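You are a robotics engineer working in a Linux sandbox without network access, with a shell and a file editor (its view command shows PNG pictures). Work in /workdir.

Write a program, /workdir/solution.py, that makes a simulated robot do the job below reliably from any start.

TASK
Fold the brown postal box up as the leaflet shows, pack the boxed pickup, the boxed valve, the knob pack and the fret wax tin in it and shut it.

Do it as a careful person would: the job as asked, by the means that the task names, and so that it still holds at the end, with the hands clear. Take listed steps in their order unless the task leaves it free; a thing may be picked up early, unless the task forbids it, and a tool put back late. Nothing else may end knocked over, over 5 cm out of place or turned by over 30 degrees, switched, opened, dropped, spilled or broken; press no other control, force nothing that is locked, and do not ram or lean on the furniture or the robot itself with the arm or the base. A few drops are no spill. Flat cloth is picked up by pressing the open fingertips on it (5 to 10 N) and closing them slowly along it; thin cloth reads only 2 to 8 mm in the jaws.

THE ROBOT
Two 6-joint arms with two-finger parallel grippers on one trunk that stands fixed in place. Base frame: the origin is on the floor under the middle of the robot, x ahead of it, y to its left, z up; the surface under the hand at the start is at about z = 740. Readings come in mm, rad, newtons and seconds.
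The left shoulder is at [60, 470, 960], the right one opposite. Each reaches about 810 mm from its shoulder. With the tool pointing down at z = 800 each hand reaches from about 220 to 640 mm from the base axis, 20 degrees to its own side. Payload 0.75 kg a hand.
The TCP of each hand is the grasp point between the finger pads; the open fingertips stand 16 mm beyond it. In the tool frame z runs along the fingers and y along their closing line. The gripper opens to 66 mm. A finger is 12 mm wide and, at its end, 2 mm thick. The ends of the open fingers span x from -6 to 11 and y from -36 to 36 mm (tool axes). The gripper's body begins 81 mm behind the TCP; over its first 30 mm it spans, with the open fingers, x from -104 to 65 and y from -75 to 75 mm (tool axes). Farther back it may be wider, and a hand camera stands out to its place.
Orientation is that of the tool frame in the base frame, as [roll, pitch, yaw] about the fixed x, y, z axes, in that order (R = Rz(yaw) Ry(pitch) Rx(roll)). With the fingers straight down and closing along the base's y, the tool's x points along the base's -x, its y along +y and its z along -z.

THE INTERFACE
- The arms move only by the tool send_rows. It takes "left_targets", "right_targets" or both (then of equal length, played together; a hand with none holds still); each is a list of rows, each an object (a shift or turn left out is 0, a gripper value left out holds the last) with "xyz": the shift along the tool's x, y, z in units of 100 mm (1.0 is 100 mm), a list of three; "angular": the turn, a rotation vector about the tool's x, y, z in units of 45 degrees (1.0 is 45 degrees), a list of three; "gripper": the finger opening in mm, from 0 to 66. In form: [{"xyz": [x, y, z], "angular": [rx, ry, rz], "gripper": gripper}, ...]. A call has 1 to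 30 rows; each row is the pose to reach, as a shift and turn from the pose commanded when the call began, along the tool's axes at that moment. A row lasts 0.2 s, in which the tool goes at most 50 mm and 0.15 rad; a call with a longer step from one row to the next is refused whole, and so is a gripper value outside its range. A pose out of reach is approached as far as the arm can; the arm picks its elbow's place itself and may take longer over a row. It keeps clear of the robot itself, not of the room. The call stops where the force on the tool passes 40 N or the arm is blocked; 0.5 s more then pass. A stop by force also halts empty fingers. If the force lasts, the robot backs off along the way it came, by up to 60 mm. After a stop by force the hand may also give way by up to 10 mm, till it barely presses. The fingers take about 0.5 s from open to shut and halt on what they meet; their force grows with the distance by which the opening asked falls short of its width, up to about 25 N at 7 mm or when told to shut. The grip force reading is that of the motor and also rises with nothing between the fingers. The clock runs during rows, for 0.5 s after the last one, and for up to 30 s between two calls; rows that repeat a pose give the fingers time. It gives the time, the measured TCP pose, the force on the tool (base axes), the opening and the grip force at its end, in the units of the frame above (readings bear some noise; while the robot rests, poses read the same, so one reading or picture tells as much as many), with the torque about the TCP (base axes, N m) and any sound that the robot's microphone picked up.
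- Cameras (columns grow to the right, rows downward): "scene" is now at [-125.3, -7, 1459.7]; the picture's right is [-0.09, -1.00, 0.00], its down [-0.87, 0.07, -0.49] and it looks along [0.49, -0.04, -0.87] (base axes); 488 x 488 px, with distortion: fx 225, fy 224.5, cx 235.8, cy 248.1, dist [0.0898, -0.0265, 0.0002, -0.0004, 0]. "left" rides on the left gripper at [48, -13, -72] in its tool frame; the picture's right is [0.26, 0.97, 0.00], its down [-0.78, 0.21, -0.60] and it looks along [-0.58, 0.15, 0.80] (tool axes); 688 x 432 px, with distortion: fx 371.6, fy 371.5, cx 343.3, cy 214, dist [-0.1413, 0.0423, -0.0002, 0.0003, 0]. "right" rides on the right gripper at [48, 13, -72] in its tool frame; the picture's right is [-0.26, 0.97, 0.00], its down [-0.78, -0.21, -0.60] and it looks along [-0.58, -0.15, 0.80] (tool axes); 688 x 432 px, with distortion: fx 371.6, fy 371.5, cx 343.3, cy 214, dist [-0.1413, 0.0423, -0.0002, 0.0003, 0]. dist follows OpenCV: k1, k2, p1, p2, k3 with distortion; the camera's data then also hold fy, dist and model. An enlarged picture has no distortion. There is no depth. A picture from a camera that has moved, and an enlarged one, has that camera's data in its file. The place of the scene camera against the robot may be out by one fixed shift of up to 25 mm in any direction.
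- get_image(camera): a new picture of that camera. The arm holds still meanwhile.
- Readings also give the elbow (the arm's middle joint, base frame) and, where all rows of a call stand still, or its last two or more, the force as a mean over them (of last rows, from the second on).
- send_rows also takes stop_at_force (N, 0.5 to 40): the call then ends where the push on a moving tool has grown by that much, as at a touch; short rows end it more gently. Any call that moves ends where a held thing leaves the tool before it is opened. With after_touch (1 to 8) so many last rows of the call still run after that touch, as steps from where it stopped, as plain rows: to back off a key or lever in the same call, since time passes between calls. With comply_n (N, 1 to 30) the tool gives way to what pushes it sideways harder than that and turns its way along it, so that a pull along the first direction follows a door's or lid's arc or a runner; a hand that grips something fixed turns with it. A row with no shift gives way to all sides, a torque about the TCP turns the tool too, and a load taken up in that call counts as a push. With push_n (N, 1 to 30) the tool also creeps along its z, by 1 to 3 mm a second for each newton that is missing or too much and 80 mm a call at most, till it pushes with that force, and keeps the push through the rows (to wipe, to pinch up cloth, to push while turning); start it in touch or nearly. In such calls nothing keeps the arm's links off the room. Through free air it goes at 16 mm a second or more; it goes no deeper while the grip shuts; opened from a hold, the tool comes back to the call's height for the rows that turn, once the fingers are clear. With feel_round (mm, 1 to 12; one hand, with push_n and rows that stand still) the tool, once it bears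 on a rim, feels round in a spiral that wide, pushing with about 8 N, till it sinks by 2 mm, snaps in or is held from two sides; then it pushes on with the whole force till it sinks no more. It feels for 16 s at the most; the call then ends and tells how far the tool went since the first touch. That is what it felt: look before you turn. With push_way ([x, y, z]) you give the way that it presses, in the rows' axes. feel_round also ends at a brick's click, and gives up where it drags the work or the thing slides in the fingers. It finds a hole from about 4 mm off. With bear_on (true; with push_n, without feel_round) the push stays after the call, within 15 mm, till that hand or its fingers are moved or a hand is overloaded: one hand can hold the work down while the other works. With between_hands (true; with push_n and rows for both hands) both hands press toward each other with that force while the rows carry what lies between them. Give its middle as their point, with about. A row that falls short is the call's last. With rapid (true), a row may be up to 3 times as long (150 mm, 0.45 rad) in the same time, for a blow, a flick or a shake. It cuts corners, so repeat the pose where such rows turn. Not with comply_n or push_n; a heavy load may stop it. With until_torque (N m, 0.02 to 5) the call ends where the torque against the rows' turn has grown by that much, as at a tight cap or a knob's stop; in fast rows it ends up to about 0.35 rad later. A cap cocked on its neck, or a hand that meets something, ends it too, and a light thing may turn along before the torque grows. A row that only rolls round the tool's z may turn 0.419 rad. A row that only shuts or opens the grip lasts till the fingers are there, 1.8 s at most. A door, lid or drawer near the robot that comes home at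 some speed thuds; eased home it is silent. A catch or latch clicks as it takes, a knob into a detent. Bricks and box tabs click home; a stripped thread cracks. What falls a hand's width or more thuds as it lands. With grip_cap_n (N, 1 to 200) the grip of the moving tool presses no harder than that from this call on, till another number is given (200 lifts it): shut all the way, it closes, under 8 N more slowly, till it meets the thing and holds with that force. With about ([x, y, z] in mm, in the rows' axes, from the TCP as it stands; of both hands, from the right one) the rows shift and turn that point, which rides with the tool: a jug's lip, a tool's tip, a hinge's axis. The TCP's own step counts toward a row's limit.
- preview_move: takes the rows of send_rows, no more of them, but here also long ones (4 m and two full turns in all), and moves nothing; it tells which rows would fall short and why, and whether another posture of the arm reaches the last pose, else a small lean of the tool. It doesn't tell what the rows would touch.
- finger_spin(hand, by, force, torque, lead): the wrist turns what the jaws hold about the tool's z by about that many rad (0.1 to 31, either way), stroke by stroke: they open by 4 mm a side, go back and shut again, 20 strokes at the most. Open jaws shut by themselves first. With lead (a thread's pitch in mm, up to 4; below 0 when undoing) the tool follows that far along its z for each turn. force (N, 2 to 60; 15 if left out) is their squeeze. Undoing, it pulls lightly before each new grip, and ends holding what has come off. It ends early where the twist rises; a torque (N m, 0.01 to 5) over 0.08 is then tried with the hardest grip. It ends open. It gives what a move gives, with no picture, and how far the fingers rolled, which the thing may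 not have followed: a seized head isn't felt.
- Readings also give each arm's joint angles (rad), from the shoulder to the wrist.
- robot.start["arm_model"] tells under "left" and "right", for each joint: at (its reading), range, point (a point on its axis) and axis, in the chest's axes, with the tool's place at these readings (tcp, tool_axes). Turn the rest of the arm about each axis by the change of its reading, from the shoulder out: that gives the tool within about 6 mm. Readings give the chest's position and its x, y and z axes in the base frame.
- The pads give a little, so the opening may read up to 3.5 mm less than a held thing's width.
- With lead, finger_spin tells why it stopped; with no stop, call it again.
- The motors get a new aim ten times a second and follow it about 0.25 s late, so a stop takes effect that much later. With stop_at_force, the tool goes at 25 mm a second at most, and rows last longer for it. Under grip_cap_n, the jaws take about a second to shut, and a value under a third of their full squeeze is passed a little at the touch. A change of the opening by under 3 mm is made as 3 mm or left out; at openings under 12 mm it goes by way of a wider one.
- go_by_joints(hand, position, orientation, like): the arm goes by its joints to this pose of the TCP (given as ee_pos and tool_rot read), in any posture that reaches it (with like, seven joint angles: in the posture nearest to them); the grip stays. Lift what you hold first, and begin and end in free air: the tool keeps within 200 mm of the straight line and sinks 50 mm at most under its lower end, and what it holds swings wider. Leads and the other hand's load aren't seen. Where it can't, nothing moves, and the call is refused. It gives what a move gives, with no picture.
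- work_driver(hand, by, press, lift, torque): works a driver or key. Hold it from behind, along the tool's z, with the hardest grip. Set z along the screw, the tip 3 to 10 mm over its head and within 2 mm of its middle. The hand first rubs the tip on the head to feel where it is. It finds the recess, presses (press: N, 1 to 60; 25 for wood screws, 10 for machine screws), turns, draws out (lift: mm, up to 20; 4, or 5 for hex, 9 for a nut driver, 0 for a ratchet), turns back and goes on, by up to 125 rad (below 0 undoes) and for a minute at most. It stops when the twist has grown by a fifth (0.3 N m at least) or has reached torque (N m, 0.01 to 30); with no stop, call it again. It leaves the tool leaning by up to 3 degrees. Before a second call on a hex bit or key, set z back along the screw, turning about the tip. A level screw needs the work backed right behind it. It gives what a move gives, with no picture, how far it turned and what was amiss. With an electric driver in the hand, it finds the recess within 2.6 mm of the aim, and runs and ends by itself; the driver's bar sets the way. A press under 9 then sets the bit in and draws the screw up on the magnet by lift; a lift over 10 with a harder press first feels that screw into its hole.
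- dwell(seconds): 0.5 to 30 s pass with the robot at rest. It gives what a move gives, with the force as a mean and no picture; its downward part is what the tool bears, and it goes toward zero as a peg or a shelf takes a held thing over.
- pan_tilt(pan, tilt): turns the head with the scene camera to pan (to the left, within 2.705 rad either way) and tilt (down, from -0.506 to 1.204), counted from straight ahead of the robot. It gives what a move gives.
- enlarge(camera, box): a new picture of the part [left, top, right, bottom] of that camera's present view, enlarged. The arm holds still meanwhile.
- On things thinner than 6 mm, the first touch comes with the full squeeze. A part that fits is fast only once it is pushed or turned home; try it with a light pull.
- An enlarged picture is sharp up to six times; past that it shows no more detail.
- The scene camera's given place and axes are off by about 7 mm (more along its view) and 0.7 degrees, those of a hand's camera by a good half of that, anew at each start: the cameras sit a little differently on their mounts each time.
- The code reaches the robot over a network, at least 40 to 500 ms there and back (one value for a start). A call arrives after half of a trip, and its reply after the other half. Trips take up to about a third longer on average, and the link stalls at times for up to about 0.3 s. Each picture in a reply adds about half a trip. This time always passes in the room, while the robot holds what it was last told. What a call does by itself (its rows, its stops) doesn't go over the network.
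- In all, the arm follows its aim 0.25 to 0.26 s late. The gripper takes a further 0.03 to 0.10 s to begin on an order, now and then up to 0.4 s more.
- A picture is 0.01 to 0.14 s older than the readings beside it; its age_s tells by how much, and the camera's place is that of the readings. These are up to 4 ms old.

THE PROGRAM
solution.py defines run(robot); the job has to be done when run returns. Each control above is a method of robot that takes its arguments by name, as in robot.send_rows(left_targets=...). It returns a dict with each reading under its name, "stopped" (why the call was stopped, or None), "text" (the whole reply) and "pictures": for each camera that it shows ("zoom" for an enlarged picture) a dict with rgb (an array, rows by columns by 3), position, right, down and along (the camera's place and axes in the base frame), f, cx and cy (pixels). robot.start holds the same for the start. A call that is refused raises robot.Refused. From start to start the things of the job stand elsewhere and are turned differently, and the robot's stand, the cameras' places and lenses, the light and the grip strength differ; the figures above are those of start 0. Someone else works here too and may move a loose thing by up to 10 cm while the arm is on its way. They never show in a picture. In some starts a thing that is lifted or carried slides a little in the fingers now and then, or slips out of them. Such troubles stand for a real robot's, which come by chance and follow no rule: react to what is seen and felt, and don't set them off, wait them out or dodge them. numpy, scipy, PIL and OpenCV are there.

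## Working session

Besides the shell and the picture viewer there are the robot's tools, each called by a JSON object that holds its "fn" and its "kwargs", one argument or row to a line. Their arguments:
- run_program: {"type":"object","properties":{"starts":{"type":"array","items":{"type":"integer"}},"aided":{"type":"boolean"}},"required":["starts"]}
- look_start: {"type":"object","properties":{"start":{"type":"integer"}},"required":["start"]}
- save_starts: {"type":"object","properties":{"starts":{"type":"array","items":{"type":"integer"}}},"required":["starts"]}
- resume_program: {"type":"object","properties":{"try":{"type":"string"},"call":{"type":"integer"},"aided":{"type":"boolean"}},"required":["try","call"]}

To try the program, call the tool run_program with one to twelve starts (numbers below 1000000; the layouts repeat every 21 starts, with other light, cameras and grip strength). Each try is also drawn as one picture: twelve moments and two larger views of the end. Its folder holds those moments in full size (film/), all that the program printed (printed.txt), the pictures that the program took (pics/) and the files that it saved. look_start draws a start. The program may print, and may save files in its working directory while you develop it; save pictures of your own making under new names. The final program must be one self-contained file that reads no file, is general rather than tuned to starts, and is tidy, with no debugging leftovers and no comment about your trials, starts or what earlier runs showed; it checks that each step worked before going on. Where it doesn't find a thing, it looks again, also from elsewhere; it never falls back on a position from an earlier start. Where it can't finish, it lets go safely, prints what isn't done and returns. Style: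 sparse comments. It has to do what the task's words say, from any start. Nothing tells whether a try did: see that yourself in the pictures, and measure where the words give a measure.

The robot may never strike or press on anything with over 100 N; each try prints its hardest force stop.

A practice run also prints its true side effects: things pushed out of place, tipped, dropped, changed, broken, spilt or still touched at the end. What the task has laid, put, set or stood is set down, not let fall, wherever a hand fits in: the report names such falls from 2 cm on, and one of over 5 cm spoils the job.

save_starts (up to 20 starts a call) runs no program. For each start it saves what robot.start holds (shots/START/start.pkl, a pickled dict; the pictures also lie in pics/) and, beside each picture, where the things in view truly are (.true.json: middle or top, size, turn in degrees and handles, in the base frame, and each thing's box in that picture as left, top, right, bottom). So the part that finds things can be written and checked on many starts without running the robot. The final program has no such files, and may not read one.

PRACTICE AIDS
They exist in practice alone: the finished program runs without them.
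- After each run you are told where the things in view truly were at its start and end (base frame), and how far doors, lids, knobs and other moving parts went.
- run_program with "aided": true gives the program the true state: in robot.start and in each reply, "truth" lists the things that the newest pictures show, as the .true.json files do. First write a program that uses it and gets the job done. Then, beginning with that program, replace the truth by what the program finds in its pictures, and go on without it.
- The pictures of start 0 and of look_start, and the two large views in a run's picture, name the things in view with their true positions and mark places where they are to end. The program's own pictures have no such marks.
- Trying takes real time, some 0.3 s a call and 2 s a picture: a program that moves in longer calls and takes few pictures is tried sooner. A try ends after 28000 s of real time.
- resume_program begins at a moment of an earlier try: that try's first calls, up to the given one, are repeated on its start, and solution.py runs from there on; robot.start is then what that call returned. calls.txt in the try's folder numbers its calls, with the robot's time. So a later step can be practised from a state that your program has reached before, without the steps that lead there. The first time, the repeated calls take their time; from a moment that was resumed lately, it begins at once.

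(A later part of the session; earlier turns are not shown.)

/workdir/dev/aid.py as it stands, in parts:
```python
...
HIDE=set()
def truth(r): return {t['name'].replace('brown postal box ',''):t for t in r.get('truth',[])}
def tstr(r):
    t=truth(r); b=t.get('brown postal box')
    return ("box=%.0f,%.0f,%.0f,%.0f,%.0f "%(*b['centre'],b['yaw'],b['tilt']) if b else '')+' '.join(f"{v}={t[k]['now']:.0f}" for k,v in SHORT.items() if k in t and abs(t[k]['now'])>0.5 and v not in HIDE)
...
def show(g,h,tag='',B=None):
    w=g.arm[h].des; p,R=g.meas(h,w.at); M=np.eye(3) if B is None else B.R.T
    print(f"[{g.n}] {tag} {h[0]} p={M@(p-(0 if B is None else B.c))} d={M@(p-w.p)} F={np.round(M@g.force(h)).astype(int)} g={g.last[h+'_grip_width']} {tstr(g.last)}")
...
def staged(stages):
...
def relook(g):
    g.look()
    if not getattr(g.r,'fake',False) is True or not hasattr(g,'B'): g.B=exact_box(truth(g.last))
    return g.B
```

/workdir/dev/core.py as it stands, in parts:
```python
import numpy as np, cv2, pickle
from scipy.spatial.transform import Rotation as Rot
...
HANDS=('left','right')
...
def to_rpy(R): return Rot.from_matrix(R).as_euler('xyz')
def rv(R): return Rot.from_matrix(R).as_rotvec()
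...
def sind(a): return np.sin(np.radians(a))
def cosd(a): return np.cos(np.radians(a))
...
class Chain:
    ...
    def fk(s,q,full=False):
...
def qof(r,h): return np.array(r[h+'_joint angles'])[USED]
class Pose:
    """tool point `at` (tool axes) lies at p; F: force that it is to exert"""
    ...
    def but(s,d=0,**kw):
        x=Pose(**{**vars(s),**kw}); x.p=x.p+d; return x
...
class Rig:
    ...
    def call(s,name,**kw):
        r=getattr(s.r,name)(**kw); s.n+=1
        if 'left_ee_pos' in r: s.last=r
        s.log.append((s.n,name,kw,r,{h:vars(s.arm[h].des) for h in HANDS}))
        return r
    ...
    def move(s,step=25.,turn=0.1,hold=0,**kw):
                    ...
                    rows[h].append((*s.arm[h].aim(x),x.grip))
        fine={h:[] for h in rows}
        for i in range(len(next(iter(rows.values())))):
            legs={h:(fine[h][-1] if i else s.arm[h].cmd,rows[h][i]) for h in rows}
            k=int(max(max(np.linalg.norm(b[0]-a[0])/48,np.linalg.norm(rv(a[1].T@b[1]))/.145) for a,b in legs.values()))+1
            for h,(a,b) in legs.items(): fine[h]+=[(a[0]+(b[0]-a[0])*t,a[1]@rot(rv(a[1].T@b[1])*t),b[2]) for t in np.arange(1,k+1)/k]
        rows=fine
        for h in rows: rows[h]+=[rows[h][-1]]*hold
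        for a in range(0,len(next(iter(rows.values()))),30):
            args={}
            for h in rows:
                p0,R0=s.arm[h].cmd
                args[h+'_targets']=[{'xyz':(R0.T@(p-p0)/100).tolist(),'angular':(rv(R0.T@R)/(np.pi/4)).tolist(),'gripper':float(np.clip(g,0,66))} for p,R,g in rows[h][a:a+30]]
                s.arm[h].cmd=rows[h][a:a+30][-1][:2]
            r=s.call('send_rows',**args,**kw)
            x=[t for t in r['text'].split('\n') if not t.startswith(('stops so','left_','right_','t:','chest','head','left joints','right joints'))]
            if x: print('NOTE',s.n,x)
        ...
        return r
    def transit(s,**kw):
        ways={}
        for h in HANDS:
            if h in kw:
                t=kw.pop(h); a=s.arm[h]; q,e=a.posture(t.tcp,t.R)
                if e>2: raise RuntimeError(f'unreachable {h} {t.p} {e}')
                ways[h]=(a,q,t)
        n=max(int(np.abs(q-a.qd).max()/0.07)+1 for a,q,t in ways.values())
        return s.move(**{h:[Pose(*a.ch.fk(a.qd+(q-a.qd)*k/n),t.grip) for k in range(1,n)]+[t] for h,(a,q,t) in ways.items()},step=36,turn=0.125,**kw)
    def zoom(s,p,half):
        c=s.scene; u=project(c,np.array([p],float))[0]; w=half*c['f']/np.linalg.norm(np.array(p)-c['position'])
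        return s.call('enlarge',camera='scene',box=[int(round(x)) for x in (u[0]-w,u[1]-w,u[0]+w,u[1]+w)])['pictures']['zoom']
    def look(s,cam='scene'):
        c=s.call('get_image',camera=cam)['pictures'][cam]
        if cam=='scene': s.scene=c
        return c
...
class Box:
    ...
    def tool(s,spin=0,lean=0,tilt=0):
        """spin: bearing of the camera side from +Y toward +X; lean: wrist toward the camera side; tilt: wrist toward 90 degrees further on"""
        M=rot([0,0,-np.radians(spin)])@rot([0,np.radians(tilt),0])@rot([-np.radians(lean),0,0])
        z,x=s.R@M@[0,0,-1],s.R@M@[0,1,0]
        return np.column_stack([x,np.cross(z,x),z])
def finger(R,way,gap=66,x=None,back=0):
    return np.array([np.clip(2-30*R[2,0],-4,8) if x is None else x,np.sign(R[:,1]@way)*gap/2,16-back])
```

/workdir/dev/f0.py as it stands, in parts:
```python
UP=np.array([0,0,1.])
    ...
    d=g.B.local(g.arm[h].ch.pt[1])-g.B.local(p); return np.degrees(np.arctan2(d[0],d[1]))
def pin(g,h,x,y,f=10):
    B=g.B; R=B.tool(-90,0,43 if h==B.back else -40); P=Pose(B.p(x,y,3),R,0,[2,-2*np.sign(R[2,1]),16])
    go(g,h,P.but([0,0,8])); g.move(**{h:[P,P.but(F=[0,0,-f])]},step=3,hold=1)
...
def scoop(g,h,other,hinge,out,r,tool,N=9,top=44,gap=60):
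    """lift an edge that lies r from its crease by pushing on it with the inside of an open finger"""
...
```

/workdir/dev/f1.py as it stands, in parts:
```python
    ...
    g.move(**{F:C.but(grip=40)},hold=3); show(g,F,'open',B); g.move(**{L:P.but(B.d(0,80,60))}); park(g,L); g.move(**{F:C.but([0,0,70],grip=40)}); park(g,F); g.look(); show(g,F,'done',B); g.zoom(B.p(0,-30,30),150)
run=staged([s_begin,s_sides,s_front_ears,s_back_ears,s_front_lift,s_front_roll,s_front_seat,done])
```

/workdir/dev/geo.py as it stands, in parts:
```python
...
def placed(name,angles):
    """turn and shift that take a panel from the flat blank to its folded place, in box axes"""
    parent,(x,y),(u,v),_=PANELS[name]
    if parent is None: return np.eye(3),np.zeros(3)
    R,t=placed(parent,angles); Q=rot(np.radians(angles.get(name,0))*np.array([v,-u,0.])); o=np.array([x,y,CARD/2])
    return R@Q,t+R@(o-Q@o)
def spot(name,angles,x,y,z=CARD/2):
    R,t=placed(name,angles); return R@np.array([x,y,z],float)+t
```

```bash
cd /workdir/dev; cat fake.py clear.py; tail -30 ../runs/031_start0/printed.txt; ls ../runs/031_start0 ../runs/029_start0/pics | head -60
```

```text
"""kinematic dry run of solution.py with clearance checks; the script keeps g.B and g.ang"""
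import sys,pickle,json,os
exec(open('/workdir/solution.py').read()); exec(open('/workdir/dev/clear.py').read())
V=len(sys.argv)>2; RIG=[]
_init=Rig.__init__
def _i(s,*a): _init(s,*a); RIG.append(s)
Rig.__init__=_i
_aim=Arm.aim
def _a(s,w):
    r=_aim(s,w); s.__dict__.setdefault('trace',[]).append((s.qd.copy(),w.grip)); return r
Arm.aim=_a
_mv=Rig.move
def _m(s,*a,**kw):
    for h in HANDS: s.arm[h].trace=[(s.arm[h].qd.copy(),s.arm[h].des.grip)]
    r=_mv(s,*a,**kw); out={}; n=max(len(s.arm[h].trace) for h in HANDS)
    for i in sorted(set(range(n-1,0,-2))):
        clearances({h:handpts(s.arm[h],*s.arm[h].trace[min(i,len(s.arm[h].trace)-1)]) for h in HANDS},getattr(s,'B',None),getattr(s,'ang',{}),out)
    msg=[f'{k}:{v:.0f}' for k,v in out.items()]
    for h in HANDS:
        Q=np.array([t[0] for t in s.arm[h].trace])
        if len(Q)>1:
            if Q[:,1].max()>1.12 or Q[:,2].min()<0.6: msg.append(f'{h[0]}.REACH {Q[:,1].max():.2f},{Q[:,2].min():.2f}')
            if abs(Q[:,4]).min()<0.2: msg.append(f'{h[0]}.SING {abs(Q[:,4]).min():.2f}')
            if abs(Q[:,5]).max()>2.8: msg.append(f'{h[0]}.ROLL {abs(Q[:,5]).max():.2f}')
            if abs(np.diff(Q,axis=0)).max()>0.25: msg.append(f'{h[0]}.JUMP {abs(np.diff(Q,axis=0)).max():.2f}')
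            s.last[h+'_joint angles']=np.insert(Q[-1],2,0); s.r.cur[h+'_joint angles']=s.last[h+'_joint angles']
    f=sys._getframe(1)
    while f.f_code.co_name in('transit','go'): f=f.f_back
    if msg: print(f'  #{s.n} {f.f_code.co_name}',' '.join(msg))
    return r
Rig.move=_m
if not V: show=lambda *a,**k:None
class Fake:
    fake=True
    class Refused(Exception): pass
    def __init__(s,n):
        s.start=pickle.load(open(f'/workdir/shots/{n}/start.pkl','rb')); s.start['truth']=json.load(open(f'/workdir/shots/{n}/pics/000_scene.true.json'))['things']
        s.cur=dict(s.start,text='t: 0'); s.ch={h:Chain(s.start['arm_model'][h]) for h in HANDS}
    def send_rows(s,**kw):
        for h in HANDS:
            p0,R0=np.zeros(3),np.eye(3)
            for r in kw.get(h+'_targets',[]):
                p,R=np.array(r['xyz'])*100,rot(np.array(r['angular'])*np.pi/4)
                if np.linalg.norm(p-p0)>50 or np.linalg.norm(rv(R@R0.T))>0.15: print('  ROW TOO LONG',np.linalg.norm(p-p0),np.linalg.norm(rv(R@R0.T)))
                p0,R0=p,R
        return dict(s.cur)
    def go_by_joints(s,hand,position,orientation,like=None):
        q,e=s.ch[hand].ik(np.array(position),rpy(orientation),qof(s.cur,hand) if like is None else np.array(like)[USED]); s.cur[hand+'_joint angles']=np.insert(q,2,0); return dict(s.cur)
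    def __getattr__(s,n):
        def f(**kw):
            r=dict(s.cur); r['pictures']=dict(r['pictures'],zoom=r['pictures']['scene']); return r
        return f
RES=None; os.chdir("/tmp"); run(Fake(int(sys.argv[1])))

from scipy.spatial import cKDTree
def boxpts(x,y,z,s=7):
    g=[np.linspace(a,b,max(2,int(abs(b-a)/s)+2)) for a,b in (x,y,z)]; P=np.stack(np.meshgrid(*g,indexing='ij'),-1)
    m=np.ones(P.shape[:3],bool); m[1:-1,1:-1,1:-1]=False; return P[m]
BODY={'rail':boxpts((-28,28),(-77,77),(-125,-81)),'d405':np.vstack([boxpts((-111,-60),(-22,22),(-150,-94)),boxpts((-62,-20),(-16,16),(-160,-120))]),
      'body':boxpts((-32,32),(-42,42),(-225,-120)),'cam':np.vstack([boxpts((42,66),(-24,24),(-95,-68)),boxpts((25,45),(-15,15),(-105,-88))])}
def fingerpts(g):
    P=[]
    for d in np.arange(0,98,3.):
        w=min(6+.3*d,29); a,b=.096*min(d,60),min(2+.46*d,25)
        for x in np.linspace(2-w,2+w,int(w/2)+2):
            for y in (a,b): P+=[(x,g/2+y,16-d),(x,-g/2-y,16-d)]
        for y in np.linspace(a,b,4)[1:-1]:
            for x in (2-w,2+w): P+=[(x,g/2+y,16-d),(x,-g/2-y,16-d)]
    return np.array(P)
def panelpts(name):
    import cv2
    poly=np.array(PANELS[name][3],np.float32); lo,hi=poly.min(0),poly.max(0)
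    P=[(x,y) for x in np.arange(lo[0],hi[0],2.5) for y in np.arange(lo[1],hi[1],2.5) if cv2.pointPolygonTest(poly,(float(x),float(y)),False)>0]
    for a,b in zip(poly,np.roll(poly,1,0)): P+=list(np.linspace(a,b,int(np.linalg.norm(a-b)/1.5)+2))
    return np.c_[np.array(P),np.full(len(P),1.45)]
TREES={n:cKDTree(panelpts(n)) for n in PANELS}
def handpts(arm,q,g):
    p,R,J,pts=arm.ch.fk(q,True); D={k:v@R.T+p for k,v in BODY.items()}; D['fing']=fingerpts(g)@R.T+p
    a=unit(pts[4]-pts[2]); u=unit(np.cross(a,[0,0,1])); v=np.cross(a,u)
    D['fore']=np.array([pts[2]+(pts[4]-pts[2])*t+32*(u*np.cos(f)+v*np.sin(f)) for t in np.linspace(0.2,1.08,24) for f in np.arange(0,6.28,.4)])
    return D
def clearances(H,B,ang,out):
    def put(k,d):
        if d<out.get(k,1e9): out[k]=d
    R_=np.vstack(list(H['right'].values())); lab=np.concatenate([[k]*len(v) for k,v in H['right'].items()]); T=cKDTree(R_)
    for k,v in H['left'].items():
        d,i=T.query(v,distance_upper_bound=30); j=d.argmin()
        if d[j]<25: put(f'HANDS l.{k}-r.{lab[i[j]]}',d[j])
    for h in H:
        for k,v in H[h].items():
            if k!='fing' and v[:,2].min()<756: put(f'{h[0]}.{k}-table',v[:,2].min()-740)
            d=np.hypot(np.maximum(v[:,0]-182,0),np.maximum(v[:,2]-833,0)).min()
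            if d<30: put(f'{h[0]}.{k}-PLATE',d)
            d=(((615+(v[:,2]-740)*0.55)-v[:,0])+np.maximum(v[:,2]-1000,0)+np.maximum(abs(v[:,1]+50)-250,0)).min()
            if d<15: put(f'{h[0]}.{k}-leaflet',d)
            if B is None or v[:,2].min()>1020: continue
            loc=(v-B.c)@B.R
            for n in PANELS:
                R,t=placed(n,ang)
                if R[2,2]>.999 and t[2]<1: continue
                d=TREES[n].query((loc-t)@R,distance_upper_bound=15)[0].min()-1.45
                if d<(4 if k=='fing' else 10): put(f'{h[0]}.{k}-{"".join(map(str,n)) if isinstance(n,tuple) else n}',d)
== stage 5 s_front_roll call 154
[157] up r p=[ 53.8 -88.3  47.8] d=[-1.2 -2.7 -3.5] F=[-9 -6  2] g=65.9 box=427,-42,741,-1,0 Ls=88 Rs=86 Lfe=89 Rfe=89 fw=81 wt=10 iw=59
[158] (87, 10, 82, 28) r p=[ 61.8 -48.6  63.3] d=[ 1.8 -1.1  0.1] F=[-7 -6  3] g=42.1 box=427,-42,741,-1,0 Ls=88 Rs=86 Lfe=89 Rfe=89 fw=83 wt=14 iw=82
[159] (87, 15, 105, 16) r p=[ 62.3 -50.   47.4] d=[2.3 0.2 1.4] F=[-7 -6  4] g=36.3 box=427,-42,741,-1,0 Ls=88 Rs=86 Lfe=89 Rfe=89 fw=86 wt=18 iw=101
[160] (87, 22, 122, 8) r p=[ 61.6 -55.3  37.7] d=[1.6 3.  4. ] F=[-7 -6  4] g=26.9 box=427,-42,741,-1,0 Ls=88 Rs=87 Lfe=90 Rfe=89 fw=88 wt=19 iw=118
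NOTE 161 ['stopped in row 3 (right hand): the held thing left the tool; the commanded pose is now the measured one']
ERR STOP stopped in row 3 (right hand): the held thing left the tool; the commanded pose is now the measured one
../runs/029_start0/pics:
017_scene.json
017_scene.png
018_scene.json
018_scene.png
019_scene.json
019_scene.png
031_scene.json
031_scene.png
051_scene.json
051_scene.png
063_scene.json
063_scene.png
082_scene.json
082_scene.png
086_scene.json
086_scene.png
100_scene.json
100_scene.png
113_zoom.json
113_zoom.png
114_scene.json
114_scene.png
124_scene.json
124_scene.png
137_scene.json
137_scene.png
164_scene.json
164_scene.png
165_zoom.json
165_zoom.png
166_scene.json
166_scene.png
176_scene.json
176_scene.png
186_zoom.json
186_zoom.png
189_scene.json
189_scene.png
197_scene.json
197_scene.png
199_zoom.json
199_zoom.png
208_scene.json
208_scene.png
209_zoom.json
209_zoom.png

../runs/031_start0:
calls.txt
film
film.png
log.pkl
pics
printed.txt
snaps.pkl
solution.py
start.pkl
```

```bash
cd /workdir; cat runs/029_start0/printed.txt | cut -c1-220 | tail -40; cat runs/030_start0/printed.txt | cut -c1-220 | tail -20; cat dev/mont.py
```

```text
== stage 3 s_back_ears call 86
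[99] first l p=[-55.5  74.   20.2] d=[ 1.   1.7 -0.8] F=[-6  7  3] g=49.1 box=424,-42,741,-1,0 Ls=86 Rs=78 Lfe=89 Rfe=89 Lbe=113 Rbe=-9
[100] back l p=[-81.8 121.4  17. ] d=[ 0.4  0.  -1.8] F=[ 6 -6 -4] g=56.2 box=424,-42,741,-1,0 Rs=78 Lfe=89 Rfe=89 Lbe=57
[103] pinch l p=[-73.9  43.6  20.8] d=[ 0.9  0.2 -0.6] F=[-3  4  3] g=26.5 box=425,-42,741,-1,0 Ls=85 Rs=78 Lfe=89 Rfe=89 Lbe=154
[105] rest l p=[-57.9  95.3  23. ] d=[-0.2  0.7 -1.9] F=[ 5 -7 -4] g=65.5 box=425,-42,741,-1,0 Ls=80 Rs=78 Lfe=89 Rfe=89 Lbe=88
[110] first l p=[55.2 74.7 17.8] d=[-1.3  2.4 -3.2] F=[-7  7  3] g=48.8 box=425,-42,741,-1,0 Ls=80 Rs=83 Lfe=89 Rfe=89 Lbe=88 Rbe=109
[111] back l p=[ 81.5 122.2  16.8] d=[-0.6  0.8 -2. ] F=[-1  1  2] g=55.8 box=425,-42,741,-1,0 Rs=83 Lfe=89 Rfe=89 Rbe=55
[114] pinch l p=[73.8 45.5 15.8] d=[-0.9  2.1 -5.6] F=[12 -8 -5] g=26.5 box=425,-42,741,-1,0 Ls=80 Rs=87 Lfe=89 Rfe=89 Lbe=87 Rbe=152
[116] rest l p=[57.  94.5 21.9] d=[-0.6 -0.1 -3. ] F=[11 -8 -4] g=65.9 box=425,-41,741,-1,0 Ls=80 Rs=80 Lfe=89 Rfe=89 Rbe=88
[120] nudge l p=[97.9 31.8 38.7] d=[-0.1  1.8 -3.3] F=[12 -8 -5] g=60.1 box=425,-41,741,-1,0 Ls=80 Rs=91 Lfe=89 Rfe=89 Lbe=87 Rbe=88
[121] nudged l p=[111.5  31.1  73.3] d=[-0.5  1.1 -3.7] F=[ 3 -1 -3] g=59.7 box=425,-41,741,-1,0 Ls=80 Rs=86 Lfe=89 Rfe=89 Lbe=87 Rbe=88
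[124] nudge l p=[-98.7  31.1  40.5] d=[-0.7  1.1 -1.5] F=[-7  7  2] g=60.1 box=425,-41,741,-1,0 Ls=88 Rs=86 Lfe=89 Rfe=89 Lbe=87 Rbe=88
[125] nudged l p=[-112.4   30.4   75.2] d=[-0.4  0.4 -1.8] F=[ 3 -3 -4] g=59.7 box=425,-41,741,-1,0 Ls=88 Rs=86 Lfe=89 Rfe=89 Lbe=87 Rbe=88
box=425,-41,742,-1,0 Lfe=89 Rbe=88
== stage 4 s_front_lift call 132
[139] edge r p=[  -0.6 -190.8    0.6] d=[-0.6  2.6  0.6] F=[ -4 -11   8] g=61.2 box=425,-42,741,-1,0 Ls=88 Rs=86 Lfe=89 Rfe=89
[140] r=55.7 a=52 r p=[   1.  -169.9   43.8] d=[ 1.  -0.4  0.1] F=[ -6 -15   7] g=62.4 box=425,-41,741,-1,0 Ls=88 Rs=86 Lfe=89 Rfe=89 wt=23 iw=30
[142] scooped r p=[  -2.1 -199.3    8.6] d=[ 0.6 -0.7 -0.3] F=[0 2 2] g=60.1 box=426,-42,741,-1,0 Ls=88 Rs=86 Lfe=89 Rfe=89 wt=7 iw=10
[144] under r p=[   1.8 -185.5    2.4] d=[1.8 0.5 0.4] F=[-5 -2  3] g=60.1 box=426,-42,741,-1,0 Ls=88 Rs=86 Lfe=89 Rfe=89 wt=7 iw=10
[145] (82, 38, 42) r p=[  1.6 -74.4  91.3] d=[ 1.6 -3.1 -0.4] F=[-5 -6  3] g=60.1 box=426,-42,741,-1,0 Ls=88 Rs=86 Lfe=89 Rfe=89 fw=81 wt=16 iw=20
[147] held r p=[  0.9 -75.3  84.3] d=[ 0.9 -1.6 -2.8] F=[ 9 11  0] g=2.0 box=426,-42,741,-1,0 Ls=88 Rs=86 Lfe=90 Rfe=89 fw=83 wt=14 iw=18
[148] (35, 95) r p=[   0.7 -107.7   63.2] d=[ 0.7 -0.6  2.3] F=[ -6 -10   5] g=2.0 box=426,-42,741,-1,0 Ls=88 Rs=86 Lfe=89 Rfe=89 fw=42 wt=23 iw=63
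[149] (8, 127) r p=[   0.5 -118.1   38.3] d=[ 0.5 -2.5  2.4] F=[ -9 -14   7] g=2.0 box=426,-42,741,-1,0 Ls=88 Rs=86 Lfe=89 Rfe=89 fw=16 wt=23 iw=98
[152] back r p=[   0.7 -125.    57.9] d=[ 0.7 -0.9 -2.8] F=[8 7 0] g=2.0 box=426,-42,741,-1,0 Ls=88 Rs=86 Lfe=89 Rfe=89 fw=31 wt=11 iw=63
[153] rest r p=[  -0.1 -125.2   57.8] d=[-0.1 -1.1 -3. ] F=[ 4  4 -3] g=30.0 box=426,-42,741,-1,0 Ls=88 Rs=86 Lfe=89 Rfe=89 fw=31 wt=10 iw=59
== stage 5 s_front_roll call 153
[156] up r p=[  0.6 -88.1  49.8] d=[ 0.6 -2.4 -1.6] F=[-6 -7  3] g=65.9 box=427,-42,741,-1,0 Ls=88 Rs=86 Lfe=89 Rfe=89 fw=82 wt=10 iw=59
[157] (87, 10, 82, 28) r p=[  1.6 -48.5  63.3] d=[ 1.6 -0.9  0.1] F=[-4 -5  3] g=42.1 box=427,-42,741,-1,0 Ls=88 Rs=86 Lfe=90 Rfe=89 fw=85 wt=14 iw=80
[158] (87, 15, 105, 16) r p=[  1.6 -48.7  48.4] d=[1.6 1.4 2.4] F=[-6 -6  4] g=36.3 box=427,-42,741,-1,0 Ls=88 Rs=86 Lfe=90 Rfe=90 fw=89 wt=17 iw=99
[159] (87, 22, 122, 8) r p=[  2.5 -56.1  37.8] d=[2.5 2.2 4.1] F=[-5 -7  6] g=26.9 box=427,-42,741,-1,0 Ls=88 Rs=86 Lfe=90 Rfe=90 fw=89 wt=19 iw=120
[160] (88, 36, 126, 3) r p=[  2.1 -61.9  34.3] d=[2.1 4.  7.7] F=[-5 -4  9] g=19.9 box=427,-42,741,-1,0 Ls=88 Rs=87 Lfe=90 Rfe=90 fw=90 wt=25 iw=127
[161] (89, 55, 118, 0) r p=[  2.3 -66.9  32.3] d=[2.3 3.5 9.4] F=[-7 -6 10] g=16.4 box=427,-42,741,-1,0 Ls=88 Rs=87 Lfe=90 Rfe=90 fw=90 wt=32 iw=127
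== stage 6 s_front_seat call 161
[163] pinch r p=[  2.4 -76.1  29.2] d=[2.4 1.9 7.2] F=[-1 -1 12] g=9.8 box=427,-42,741,-1,0 Ls=89 Rs=87 Lfe=90 Rfe=90 fw=90 wt=50 iw=124
[165] 16 r p=[  2.8 -77.3  26.9] d=[ 2.8  0.7 10.9] F=[-5 -6 17] g=8.6 box=427,-42,741,-1,0 Ls=89 Rs=88 Lfe=90 Rfe=90 fw=90 wt=59 iw=120
[166] 10 r p=[  3.6 -76.5  22.5] d=[ 3.6  1.5 12.5] F=[-4 -4 18] g=8.6 box=427,-42,741,-1,0 Ls=89 Rs=88 Lfe=90 Rfe=90 fw=90 wt=60 iw=120
[167] 4 r p=[  4.4 -77.   16.5] d=[ 4.4  1.  12.5] F=[-5 -4 19] g=8.6 box=427,-42,741,-1,0 Ls=89 Rs=88 Lfe=90 Rfe=90 fw=90 wt=60 iw=119
[169] open r p=[  0.4 -78.9  13. ] d=[ 0.4 -0.9 -1. ] F=[ 5  6 -4] g=41.0 box=427,-42,741,-1,0 Ls=89 Rs=88 Lfe=90 Rfe=90 fw=89 wt=49 iw=113
[173] done r p=[   0.4 -210.6  127.5] d=[ 0.4 -0.6 -2.5] F=[ 7  3 -2] g=40.6 box=427,-42,741,-1,0 Ls=89 Rs=86 Lfe=89 fw=52 wt=34 iw=73
== stage 7 done call 174
== stage 5 s_front_roll call 154
[157] up r p=[ 54.1 -88.5  47.4] d=[-0.9 -2.8 -3.9] F=[-9 -6  2] g=65.9 box=427,-42,741,-1,0 Ls=88 Rs=86 Lfe=89 Rfe=89 fw=80 wt=10 iw=59
[158] (87, 10, 82, 28) r p=[ 56.2 -47.6  63.8] d=[ 1.2 -0.   0.6] F=[-6 -5  3] g=41.7 box=427,-42,741,-1,0 Ls=88 Rs=86 Lfe=89 Rfe=89 fw=85 wt=14 iw=80
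[159] (87, 15, 105, 16) r p=[ 56.4 -48.8  48.5] d=[1.4 1.3 2.5] F=[-6 -6  4] g=36.7 box=427,-42,741,-1,0 Ls=88 Rs=86 Lfe=89 Rfe=89 fw=86 wt=18 iw=100
[160] (87, 22, 122, 8) r p=[ 57.3 -56.2  37.6] d=[2.3 2.1 3.9] F=[-6 -5  4] g=28.1 box=427,-42,741,0,0 Ls=88 Rs=86 Lfe=90 Rfe=90 fw=89 wt=19 iw=120
[161] (88, 36, 126, 3) r p=[ 57.  -61.1  34.9] d=[2.  4.8 8.2] F=[-7 -5  7] g=19.9 box=427,-42,741,-1,0 Ls=88 Rs=87 Lfe=90 Rfe=90 fw=90 wt=23 iw=128
[162] (89, 55, 118, 0) r p=[ 56.6 -65.9  32.5] d=[1.6 4.5 9.5] F=[-7 -6 11] g=16.4 box=427,-42,741,-1,0 Ls=88 Rs=87 Lfe=90 Rfe=90 fw=90 wt=31 iw=127
== stage 6 s_front_seat call 162
[164] pinch r p=[ 58.2 -75.2  29.1] d=[ 3.2  2.8 13.1] F=[-10  -9  17] g=9.8 box=428,-41,741,0,0 Ls=89 Rs=88 Rfe=90 fw=90 wt=53 iw=122
[167] over l p=[-56.1 -71.7  56.8] d=[-1.1  0.5 -4.2] F=[ 2 -1  3] g=0.0 box=429,-41,741,0,0 Ls=89 Rs=88 Rfe=90 fw=90 wt=60 iw=119
[168] 5 l p=[-56.4 -72.6  56.8] d=[-1.4 -0.4  0.8] F=[ 2 -2 12] g=0.0 box=429,-41,742,0,1 Ls=89 Rs=88 Rfe=90 fw=90 wt=61 iw=119 bw=-1
[169] 12 l p=[-55.9 -71.3  55.2] d=[-0.9  0.9 -0.8] F=[ 6 -6 18] g=0.0 box=429,-41,742,0,0 Ls=89 Rs=88 Rfe=90 fw=90 wt=68 iw=112
[170] 20 l p=[-63.5 -51.   13.6] d=[ -8.5  21.2 -42.4] F=[ 7 -6  4] g=0.0 box=429,-41,741,0,0 Ls=88 Rs=88 Rfe=90 fw=90 wt=72 iw=108
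[171] 28 l p=[-63.2 -44.2   5.8] d=[ -8.2  28.1 -50.2] F=[ 6 -2  9] g=0.0 box=429,-41,741,0,0 Ls=88 Rs=88 Rfe=90 fw=90 wt=72 iw=108
[173] off l p=[-54.3 -70.4  81.3] d=[ 0.7  1.8 -6.7] F=[ 1  0 -4] g=0.0 box=428,-41,742,1,0 Ls=88 Rs=88 Lfe=90 Rfe=90 fw=90 wt=71 iw=109
[174] open r p=[ 59.7 -74.8  25.9] d=[4.7 3.2 9.9] F=[-3  0  0] g=39.8 box=429,-42,741,0,0 Ls=88 Rs=88 Lfe=89 Rfe=89 fw=88 wt=54 iw=97
[180] done r p=[  -0.  -210.7  128.1] d=[-0.  -0.7 -1.9] F=[ 7  4 -3] g=39.8 box=428,-43,741,0,0 Lfe=89 fw=52 wt=40 iw=73
== stage 7 done call 181
import sys,cv2,numpy as np
def mont(files,out,cols=3,h=600):
    a=[]
    for f in files:
        x=cv2.imread(f) if isinstance(f,str) else f
        x=cv2.resize(x,(int(x.shape[1]*h/x.shape[0]),h),interpolation=cv2.INTER_CUBIC if h>x.shape[0] else cv2.INTER_AREA)
        if isinstance(f,str): cv2.putText(x,f.split('/')[-1][:-4],(4,18),0,0.6,(0,255,255),2)
        a.append(x)
    rows=[np.hstack(a[i:i+cols]) for i in range(0,len(a),cols)]
    W=max(r.shape[1] for r in rows)
    cv2.imwrite(out,np.vstack([np.pad(r,((0,0),(0,W-r.shape[1]),(0,0))) for r in rows]))
if __name__=='__main__':
    mont(sys.argv[3:],'/workdir/pics/m.png',int(sys.argv[1]),int(sys.argv[2]))
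```

```bash
cd /workdir/dev; python3 - <<'E'
import re
s=open('core.py').read()
old=s[s.index("        for a in range(0,len(next(iter(rows.values()))),30):"):s.index("    def transit(s")]
new='''        a=0; total=len(next(iter(rows.values())))
        while a<total:
            args={}
            for h in rows:
                p0,R0=s.arm[h].cmd
                args[h+'_targets']=[{'xyz':(R0.T@(p-p0)/100).tolist(),'angular':(rv(R0.T@R)/(np.pi/4)).tolist(),'gripper':float(np.clip(g,0,66))} for p,R,g in rows[h][a:a+30]]
            r=s.call('send_rows',**args,**kw); n=min(30,total-a)
            x=[t for t in r['text'].split('\\n') if not t.startswith(('stops so','left_','right_','t:','chest','head','left joints','right joints'))]
            if x: print('NOTE',s.n,x)
            if r['stopped']:
                if 'held thing' not in r['stopped']: raise RuntimeError('STOP '+r['stopped'])
                n=int(re.search(r'row (\\d+)',r['stopped'])[1])
            a+=n
            for h in rows: s.arm[h].cmd=rows[h][a-1][:2]
            if r['stopped']:
                for h in HANDS: s.anchor(h)
        return r
    def anchor(s,h):
        p,R=s.arm[h].cmd; a=s.arm[h]
        print('PV',h,p,s.last[h+'_ee_pos'],s.r.preview_move(**{h+'_targets':[{'xyz':[0,0,0]}]})['text'][:400])
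        try:
            r=s.call('go_by_joints',hand=h,position=p.tolist(),orientation=to_rpy(R).tolist(),like=list(map(float,s.last[h+'_joint angles'])))
            print('GJ',r['text'][:200].split('\\n')[:2],r[h+'_ee_pos'],r['t'])
        except s.r.Refused as e:
            print('REF',e); p,R=a.nom.fk(qof(s.last,h)); a.cmd=(p+[0,0,5],R)
'''
s=s.replace(old,new).replace("import numpy as np, cv2, pickle","import numpy as np, cv2, pickle, re")
open('core.py','w').write(s)
E
./b.sh core.py geo.py aid.py cals.py RES.py f0.py f1.py; python3 fake.py 0 | tail -12
python3 - <<'E'
import pickle,numpy as np
np.set_printoptions(precision=1,suppress=True)
L=pickle.load(open('/workdir/runs/031_start0/log.pkl','rb'))
for n,name,kw,r,d in L[-3:]:
    print(n,name,r['t'],r['left_ee_pos'],r['left_ft_force'],r['right_ee_pos'],r['right_ft_force'],r['right_grip_width'],r['right_grasp_force'])
print(L[-1][3]['text'])
E
```

```text
== stage 6 s_front_seat call 160
  #162 s_front_seat r.fing-front:-1 r.fing-top:-1 r.fing-inner:-1 r.fing-ear1-1:0
  #163 unpin r.fing-front:-1 r.fing-top:-1 r.fing-inner:-1 r.fing-ear1-1:0
  #164 s_front_seat r.fing-front:-1 r.fing-top:-1 r.fing-inner:-1 r.fing-ear1-1:0 HANDS l.d405-r.rail:20 l.rail-ear-11:9
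  #165 s_front_seat HANDS l.d405-r.rail:19 l.rail-ear-11:5 r.fing-front:-1 r.fing-top:-1 r.fing-inner:-1 r.fing-ear1-1:0
  #166 s_front_seat HANDS l.d405-r.rail:19 l.rail-ear-11:5 r.fing-front:-1 r.fing-top:-1 r.fing-inner:-1 r.fing-ear1-1:0 l.fing-front:1 l.fing-top:1 l.fing-inner:1 l.fing-ear-1-1:2
  #167 s_front_seat HANDS l.d405-r.rail:21 l.rail-ear-11:5 l.fing-front:1 l.fing-top:1 l.fing-inner:1 l.fing-ear-1-1:2 r.fing-front:-1 r.fing-top:-1 r.fing-inner:-1 r.fing-ear1-1:0
  #168 s_front_seat HANDS l.d405-r.rail:21 l.rail-ear-11:5 l.fing-front:1 l.fing-top:1 l.fing-inner:1 l.fing-ear-1-1:2 r.fing-front:-1 r.fing-top:-1 r.fing-inner:-1 r.fing-ear1-1:0
  #169 s_front_seat HANDS l.d405-r.rail:21 l.rail-ear-11:5 l.fing-front:1 l.fing-top:1 l.fing-inner:1 l.fing-ear-1-1:2 r.fing-front:-1 r.fing-top:-1 r.fing-inner:-1 r.fing-ear1-1:0
  #171 s_front_seat HANDS l.d405-r.rail:20 l.rail-ear-11:5 l.fing-front:1 l.fing-top:1 l.fing-inner:1 l.fing-ear-1-1:3 r.fing-front:-1 r.fing-top:-1 r.fing-inner:-1 r.fing-ear1-1:0
  #172 s_front_seat HANDS l.d405-r.rail:21
== stage 7 done call 180
159 send_rows 442.1 [424.2, 24.0, 753.0] [-2.2, 1.9, 13.3] [484.1, -112.0, 798.5] [-6.8, -5.9, 4.2] 36.3 0.4
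160 send_rows 443.5 [424.2, 24.0, 753.0] [-0.7, 0.5, 12.4] [483.3, -110.5, 792.1] [-7.5, -5.5, 4.5] 26.9 0.7
161 send_rows 445.6 [424.1, 24.0, 753.2] [-1.3, 3.4, 4.3] [483.3, -114.0, 790.1] [-6.2, -5.0, -1.2] 14.8 19.5
t: 445.6
left_ee_pos: [424.1, 24.0, 753.2]
left_tool_rot: [-2.4, -0.033, -3.137]
left_ft_force: [-1.3, 3.4, 4.3]
left_torque: [-0.01, -0.09, 0.17]
left_grip_width: 0.0
left_grasp_force: 18.6
left_joint angles: [0.7, 0.866, 0.0, 1.477, 1.152, 0.621, -0.201]
left_elbow: [263.9, 298.1, 1109.1]
right_ee_pos: [483.3, -114.0, 790.1]
right_tool_rot: [3.007, -0.117, 3.126]
right_ft_force: [-6.2, -5.0, -1.2]
right_torque: [0.0, -0.18, 0.04]
right_grip_width: 14.8
right_grasp_force: 19.5
right_joint angles: [0.635, 0.916, 0.0, 1.025, 0.19, 1.218, 0.59]
right_elbow: [281.2, -307.1, 1094.9]
right joints allow a turn about the tool's z of: [2.443, -3.665]
chest position: [-0.2, -0.0, 960.0]
chest axes: [[1.0, 0.0, 0.0001], [0.0, 1.0, 0.0], [-0.0001, 0.0, 1.0]]
head pan, tilt: [0.0, 0.902]
stopped in row 3 (right hand): the held thing left the tool; the commanded pose is now the measured one
```

{"fn": "resume_program", "kwargs": {
  "try": "029_start0",
  "call": 153,
  "aided": true
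}}

```text
start 0: the program ran to its end; ended at 479 s after 29 calls; force stops 0; side effects: none; picture: runs/032_start0/film.png
truly, at the start (base frame, mm): brown postal box middle [436.0, -85.0, 741.0], turned 2.0 degrees; boxed pickup middle [492.0, -532.0, 752.0], turned 61.0 degrees; brown postal box inside top [436.0, -83.0, 743.0], turned 2.0 degrees; boxed valve middle [292.0, -380.0, 753.0], turned 47.0 degrees; knob pack middle [282.0, 264.0, 751.0], turned 91.0 degrees; fret wax tin middle [428.0, 317.0, 750.0], turned -113.0 degrees; brown postal box left lid wing middle [316.0, 125.0, 741.0], turned to 0.0 degrees (shut 90.0, open 0.0); brown postal box left back ear middle [309.0, 18.0, 741.0], turned to 0.0 degrees (shut 90.0, open 0.0); brown postal box lid middle [428.0, 126.0, 741.0], turned to 0.0 degrees (shut 90.0, open 0.0); brown postal box back wall middle [432.0, 23.0, 741.0], turned to -0.0 degrees (shut 90.0, open 0.0); brown postal box inner wall middle [443.0, -252.0, 741.0], turned to -0.0 degrees (shut 90.0, open 0.0); brown postal box wall top middle [442.0, -223.0, 741.0], turned to -0.0 degrees (shut 90.0, open 0.0); brown postal box lid flap middle [424.0, 225.0, 741.0], turned to 0.0 degrees (shut 90.0, open 0.0); brown postal box left side middle [313.0, -90.0, 741.0], turned to 0.0 degrees (shut 90.0, open 0.0); brown postal box front wall middle [440.0, -193.0, 741.0], turned to -0.0 degrees (shut 90.0, open 0.0); brown postal box right lid wing middle [540.0, 134.0, 741.0], turned to 0.0 degrees (shut 90.0, open 0.0)
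truly, at the end (base frame, mm): brown postal box middle [432.0, -42.0, 742.0], turned 0.0 degrees; boxed pickup middle [492.0, -532.0, 752.0], turned 61.0 degrees; brown postal box inside top [432.0, -40.0, 743.0], turned 0.0 degrees; boxed valve middle [292.0, -380.0, 753.0], turned 47.0 degrees; knob pack middle [282.0, 264.0, 751.0], turned 91.0 degrees; fret wax tin middle [428.0, 319.0, 750.0], turned -113.0 degrees; brown postal box lid middle [432.0, 169.0, 741.0], turned to 0.2 degrees (shut 90.0, open 0.0); brown postal box wall top middle [431.0, -120.0, 795.0], turned to 79.1 degrees (shut 90.0, open 0.0); brown postal box front wall middle [431.0, -124.0, 768.0], turned to 89.6 degrees (shut 90.0, open 0.0); brown postal box lid flap middle [433.0, 268.0, 742.0], turned to 0.1 degrees (shut 90.0, open 0.0); brown postal box back wall middle [432.0, 66.0, 742.0], turned to -0.3 degrees (shut 90.0, open 0.0); brown postal box inner wall middle [431.0, -117.0, 770.0], turned to 100.0 degrees (shut 90.0, open 0.0); brown postal box left lid wing middle [320.0, 173.0, 742.0], turned to 0.1 degrees (shut 90.0, open 0.0); brown postal box right lid wing middle [545.0, 172.0, 742.0], turned to 0.1 degrees (shut 90.0, open 0.0); brown postal box left front ear middle [364.0, -120.0, 769.0], turned to 89.6 degrees (shut 90.0, open 0.0); brown postal box left back ear middle [364.0, 38.0, 769.0], turned to 87.3 degrees (shut 90.0, open 0.0)
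truly, parts that move: brown postal box left lid wing turns from 90 (shut) to 0 (open) degrees: 0 at the start, 0 to 0.1 on the way, 0.1 at the end; brown postal box left back ear turns from 90 (shut) to 0 (open) degrees: 0 at the start, 0 to 87.4 on the way, 87.3 at the end; brown postal box lid turns from 90 (shut) to 0 (open) degrees: 0 at the start, -0.3 to 0.2 on the way, 0.2 at the end; brown postal box back wall turns from 90 (shut) to 0 (open) degrees: -0 at the start, -1.8 to 0.2 on the way, -0.3 at the end; brown postal box inner wall turns from 90 (shut) to 0 (open) degrees: -0 at the start, -0 to 127.8 on the way, 100 at the end; brown postal box wall top turns from 90 (shut) to 0 (open) degrees: -0 at the start, -0 to 80.4 on the way, 79.1 at the end; brown postal box lid flap turns from 90 (shut) to 0 (open) degrees: 0 at the start, 0 to 0.1 on the way, 0.1 at the end; brown postal box left side turns from 90 (shut) to 0 (open) degrees: 0 at the start, 0 to 88.8 on the way, 88.8 at the end
== stage 5 s_front_roll call 154
[157] up r p=[ 53.4 -89.2  47.1] d=[-1.6 -3.5 -4.2] F=[-9 -6  2] g=65.9 box=427,-42,741,-1,0 Ls=88 Rs=86 Lfe=89 Rfe=89 fw=81 wt=10 iw=59
[158] (87, 10, 82, 28) r p=[ 62.1 -48.2  63.8] d=[ 2.1 -0.6  0.6] F=[-7 -6  3] g=42.1 box=427,-42,741,-1,0 Ls=88 Rs=86 Lfe=89 Rfe=89 fw=83 wt=14 iw=82
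[159] (87, 15, 105, 16) r p=[ 62.1 -50.2  47.7] d=[ 2.1 -0.   1.7] F=[-7 -6  4] g=35.9 box=427,-42,741,-1,0 Ls=88 Rs=86 Lfe=89 Rfe=89 fw=86 wt=18 iw=101
[160] (87, 22, 122, 8) r p=[ 62.  -55.8  37.3] d=[2.  2.5 3.5] F=[-6 -5  4] g=28.1 box=427,-42,741,-1,0 Ls=88 Rs=86 Lfe=90 Rfe=90 fw=89 wt=19 iw=120
[161] (88, 36, 126, 6) r p=[ 61.3 -61.6  34.2] d=[1.3 4.3 7.6] F=[-8 -5  8] g=19.9 box=427,-42,741,-1,0 Ls=88 Rs=87 Lfe=90 Rfe=90 fw=90 wt=22 iw=128
[162] (89, 55, 118, 6) r p=[ 61.4 -65.5  32.1] d=[1.4 4.9 9.2] F=[ 1  1 12] g=16.0 box=427,-42,741,-1,0 Ls=88 Rs=87 Lfe=90 Rfe=90 fw=90 wt=33 iw=126
== stage 6 s_front_seat call 162
[164] pinch r p=[ 57.  -75.3  29.7] d=[-3.   2.7  5.7] F=[-15  -7  11] g=10.9 box=428,-42,741,0,0 Ls=89 Rs=87 Rfe=90 fw=90 wt=49 iw=123
[167] over l p=[-48.  -75.1  60.6] d=[-1.  -0.1 -2.4] F=[-6  8  5] g=0.0 box=430,-41,744,0,2 Ls=89 Rs=88 Rfe=90 fw=90 wt=57 iw=121 bw=-1
[168] 5 l p=[-47.8 -76.1  57.3] d=[-0.8 -1.1  1.3] F=[-6  7 11] g=0.0 box=431,-41,746,0,3 Ls=89 Rs=88 Rfe=90 fw=90 wt=58 iw=120 bw=-1
[169] 12 l p=[-47.3 -75.8  55.9] d=[-0.3 -0.8 -0.1] F=[ 0  1 16] g=0.0 box=431,-41,746,0,3 Ls=89 Rs=88 Rfe=90 fw=90 wt=60 iw=119 bw=-1
[170] 18 l p=[-46.9 -75.9  56.8] d=[ 0.1 -0.9  0.8] F=[ 3 -4 20] g=0.0 box=431,-41,746,0,3 Ls=89 Rs=88 Rfe=90 fw=90 wt=62 iw=118 bw=-1
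[171] 25 l p=[-46.  -75.4  55.2] d=[ 1.  -0.4 -0.8] F=[ 3 -6 25] g=0.0 box=431,-42,746,0,3 Ls=89 Rs=89 Rfe=90 fw=90 wt=76 iw=105 bw=-2
NOTE 173 ['heard: click, click']
[173] off l p=[-48.9 -75.2  83.4] d=[-1.9 -0.2 -4.6] F=[ 5 -7 -6] g=0.0 box=432,-42,744,0,2 Ls=89 Rs=89 Lfe=90 Rfe=90 fw=90 wt=80 iw=100 bw=-2
[174] open r p=[ 61.7 -79.   24.3] d=[ 1.7 -1.   0.3] F=[-1 -1  2] g=40.2 box=432,-42,742,0,0 Ls=89 Rs=89 Lfe=90 Rfe=90 fw=90 wt=79 iw=100
[181] done r p=[  -0.8 -210.4  128.5] d=[-0.8 -0.4 -1.5] F=[ 7  4 -2] g=40.2 box=432,-42,742,0,0 Lfe=90 fw=90 wt=79 iw=100
== stage 7 done call 182
```

```bash
cd /workdir; ls runs/032_start0/pics runs/032_start0/film; tail -3 runs/032_start0/calls.txt | cut -c1-200; python3 dev/mont.py 2 520 $(ls runs/032_start0/pics/*zoom.png | tail -1) $(ls runs/032_start0/pics/*scene.png | tail -1)
```

```text
runs/032_start0/film:
00_428s.png
01_430s.png
02_430s.png
03_431s.png
04_431s.png
05_447s.png
06_447s.png
07_472s.png
08_472s.png
09_478s.png
10_478s.png
11_479s.png

runs/032_start0/pics:
193_scene.json
193_scene.png
194_scene.json
194_scene.png
202_scene.json
202_scene.png
211_zoom.json
211_zoom.png
221_scene.json
221_scene.png
222_zoom.json
222_zoom.png
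180 477.6 s send_rows
181 477.9 s get_image
182 478.4 s enlarge
```

View /workdir/pics/m.png

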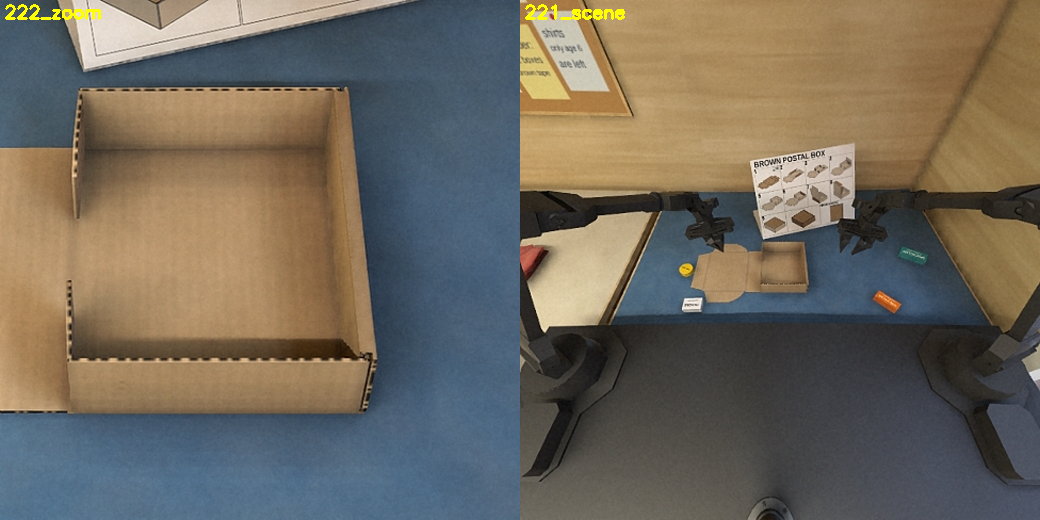

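```bash
cd /workdir/dev; python3 res.py 032_start0 7
python3 - <<'E'
s=open('f1.py').read()
s=s[:s.index("run=staged(")]
open('f1.py','w').write(s)
s=open('f0.py').read()
s=s.replace("def pin(g,h,x,y,f=10):\n    B=g.B; R=B.tool(-90,0,43 if h==B.back else -40)","def pin(g,h,x,y,f=10,tilt=None):\n    B=g.B; R=B.tool(-90,0,tilt or (43 if h==B.back else -40))")
open('f0.py','w').write(s)
s=open('core.py').read()
s=s.replace("def finger(R,way","""    def axes(s,z,x):
        z,x=s.R@z,s.R@x
        return np.column_stack([x,np.cross(z,x),z])
def finger(R,way""")
open('core.py','w').write(s)
E
cat > f2.py <<'E'
def isfake(g): return hasattr(type(g.r),'fake')
def sense(g,**guess):
    g.look(); t=truth(g.last)
    for k,n in (('back','back wall'),('lid','lid'),('flap','lid flap')):
        g.ang[k]=guess.get(k,0) if isfake(g) or n not in t else t[n]['now']
    print('sense',tstr(g.last))
def s_back_up(g):
    HIDE.update(('Lfe','Rfe','fw','wt','iw'))
    B=relook(g); F,L=B.front,B.back; pin(g,F,0,-10,tilt=-20); out=B.d(0,1,0)
    scoop(g,L,F,B.p(0,287.5,0),out,44.6,lambda a:B.tool(-90,5,8-min(a,25)),N=7,top=52); B=relook(g); show(g,L,'scooped',B)
    R=B.tool(-90,0,42); W=Pose(B.p(0,338,2),R,60,finger(R,out,60))
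    g.move(**{L:[g.arm[L].des.but(p=B.p(0,342,14)),W.but(p=B.p(0,342,14))]}); g.move(**{L:[W,W.but(p=B.p(0,320,2))]},step=5); show(g,L,'under',B)
    def lift(back,lid,r,tilt):
        R=B.tool(-90,0,tilt); return Pose(B.p(*spot('flap',{'back':back,'lid':lid,'flap':15},0,287.5+r,0)),R,60,finger(R,out,60))
    for path in (((2,2,27,42),(8,6,20,42),(20,10,12,42)),((35,12,5,40),(50,13,0,36)),((65,14,0,30),(80,15,0,24),(90,17,0,20))):
        g.move(**{L:[lift(*x) for x in path]},step=10); show(g,L,path[-1],B)
    g.call('dwell',seconds=8)
    g.move(**{L:[lift(*x) for x in ((75,12,0,26),(55,8,0,36),(38,4,10,42))]},step=15); show(g,L,'rest',B)
    g.move(**{L:g.arm[L].des.but(B.d(0,55,60))}); sense(g,back=45,lid=5,flap=15)
def wing(g,s,over=147,alpha=20):
    B=relook(g); L=B.back; name=('wing',s); ang=dict(g.ang)
    def held(w,gap=0,away=0,a=alpha):
        ang[name]=w; Q,_=placed(name,ang); z=Q@[-s*sind(a),-cosd(a),0]
        return Pose(B.p(*spot(name,ang,s*128,258+away)),B.axes(z,Q@[-s*cosd(a),sind(a),0]),gap,[2,0,9])
    g.move(**{L:[held(0,56,100,0),held(0,56,40)]}); g.move(**{L:held(0,56)},step=8); g.move(**{L:held(0)},hold=4); show(g,L,'held',B)
    for path in ((20,40,60,80,100),(115,130),(140,over)):
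        g.move(**{L:[held(w) for w in path]},step=8,turn=.12,hold=1); show(g,L,path[-1],B)
    g.call('dwell',seconds=15); g.zoom(B.p(0,170,120),160)
    g.move(**{L:[held(w) for w in (130,110,92)]},step=8,turn=.12); show(g,L,'back',B); g.ang[name]=88
    g.move(**{L:[held(92,24),held(92,24),held(92,24,40),held(92,24,100)]},step=12); sense(g,back=45,lid=5,flap=10)
def s_wings(g):
    HIDE.update(('Lfe','Rfe','fw','wt','iw'))
    wing(g,1); wing(g,-1)
def s_flap(g):
    HIDE.update(('Lfe','Rfe','fw','wt','iw'))
    B=relook(g); L=B.back; out=B.d(0,1,0); b0,l0,f0=(g.ang[k] for k in('back','lid','flap'))
    def held(back,lid,f,gap=0,r=36):
        return Pose(B.p(*spot('flap',{'back':back,'lid':lid,'flap':f},-15,287.5+r)),B.tool(-90,0,90-back-lid-f),gap,[2,0,9])
    def press(f,tilt,gap,r=30):
        R=B.tool(-90,0,tilt); return Pose(B.p(*spot('flap',{'flap':f},-15,287.5+r,0)),R,gap,finger(R,out,gap))
    g.move(**{L:held(b0,l0,f0,50,75)}); g.move(**{L:held(b0,l0,f0,50)},step=8); g.move(**{L:held(b0,l0,f0)},hold=4); show(g,L,'held',B)
    for ts in ((.25,.5,.75),(1,)):
        g.move(**{L:[held(b0*(1-t),l0*(1-t),f0+(125-f0)*t) for t in ts]},step=10,hold=1); show(g,L,ts[-1],B)
    g.ang.update(back=0,lid=0,flap=125)
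    g.move(**{L:[press(127,-30,10),press(130,-15,22),press(135,0,34),press(145,10,40)]},step=6,hold=1); show(g,L,'tip',B)
    g.move(**{L:[press(160,10,40),press(172,10,40).but(F=-3*UP)]},step=5,hold=1); show(g,L,'down',B)
    g.call('dwell',seconds=15); g.zoom(B.p(0,220,20),160)
    g.move(**{L:[press(f,10,66) for f in(150,125,100,80)]},step=8); show(g,L,'up',B); g.move(**{L:g.arm[L].des.but(B.d(0,25,90))}); sense(g,back=8,flap=100); g.zoom(B.p(0,120,20),240)
run=staged([s_begin,s_sides,s_front_ears,s_back_ears,s_front_lift,s_front_roll,s_front_seat,s_back_up,s_wings,s_flap,done])
E
./b.sh core.py geo.py aid.py cals.py RES.py f0.py f1.py f2.py; python3 fake.py 0 | sed -n '/stage 7/,$p' | cut -c1-200
```

```text
call 182
== stage 7 s_back_up call 180
  #195 s_back_up HANDS l.fing-r.body:22
sense box=436,-85,741,2,0 
== stage 8 s_wings call 199
  #203 wing l.fing-wing1:-1
  #204 wing l.fing-wing1:-1
  #205 wing l.fing-flap:-1 l.rail-flap:5
  #206 wing l.rail-flap:1 l.fing-flap:-1 l.fing-lid:1
  #209 wing l.rail-flap:1 l.fing-lid:4 l.fing-flap:-1
sense box=436,-85,741,2,0 
ERR IK MISS left [286.  234.7 950. ] 19.2 [0.44, -0.23, 2.34, 0.82, 0.9, -3.05]
```

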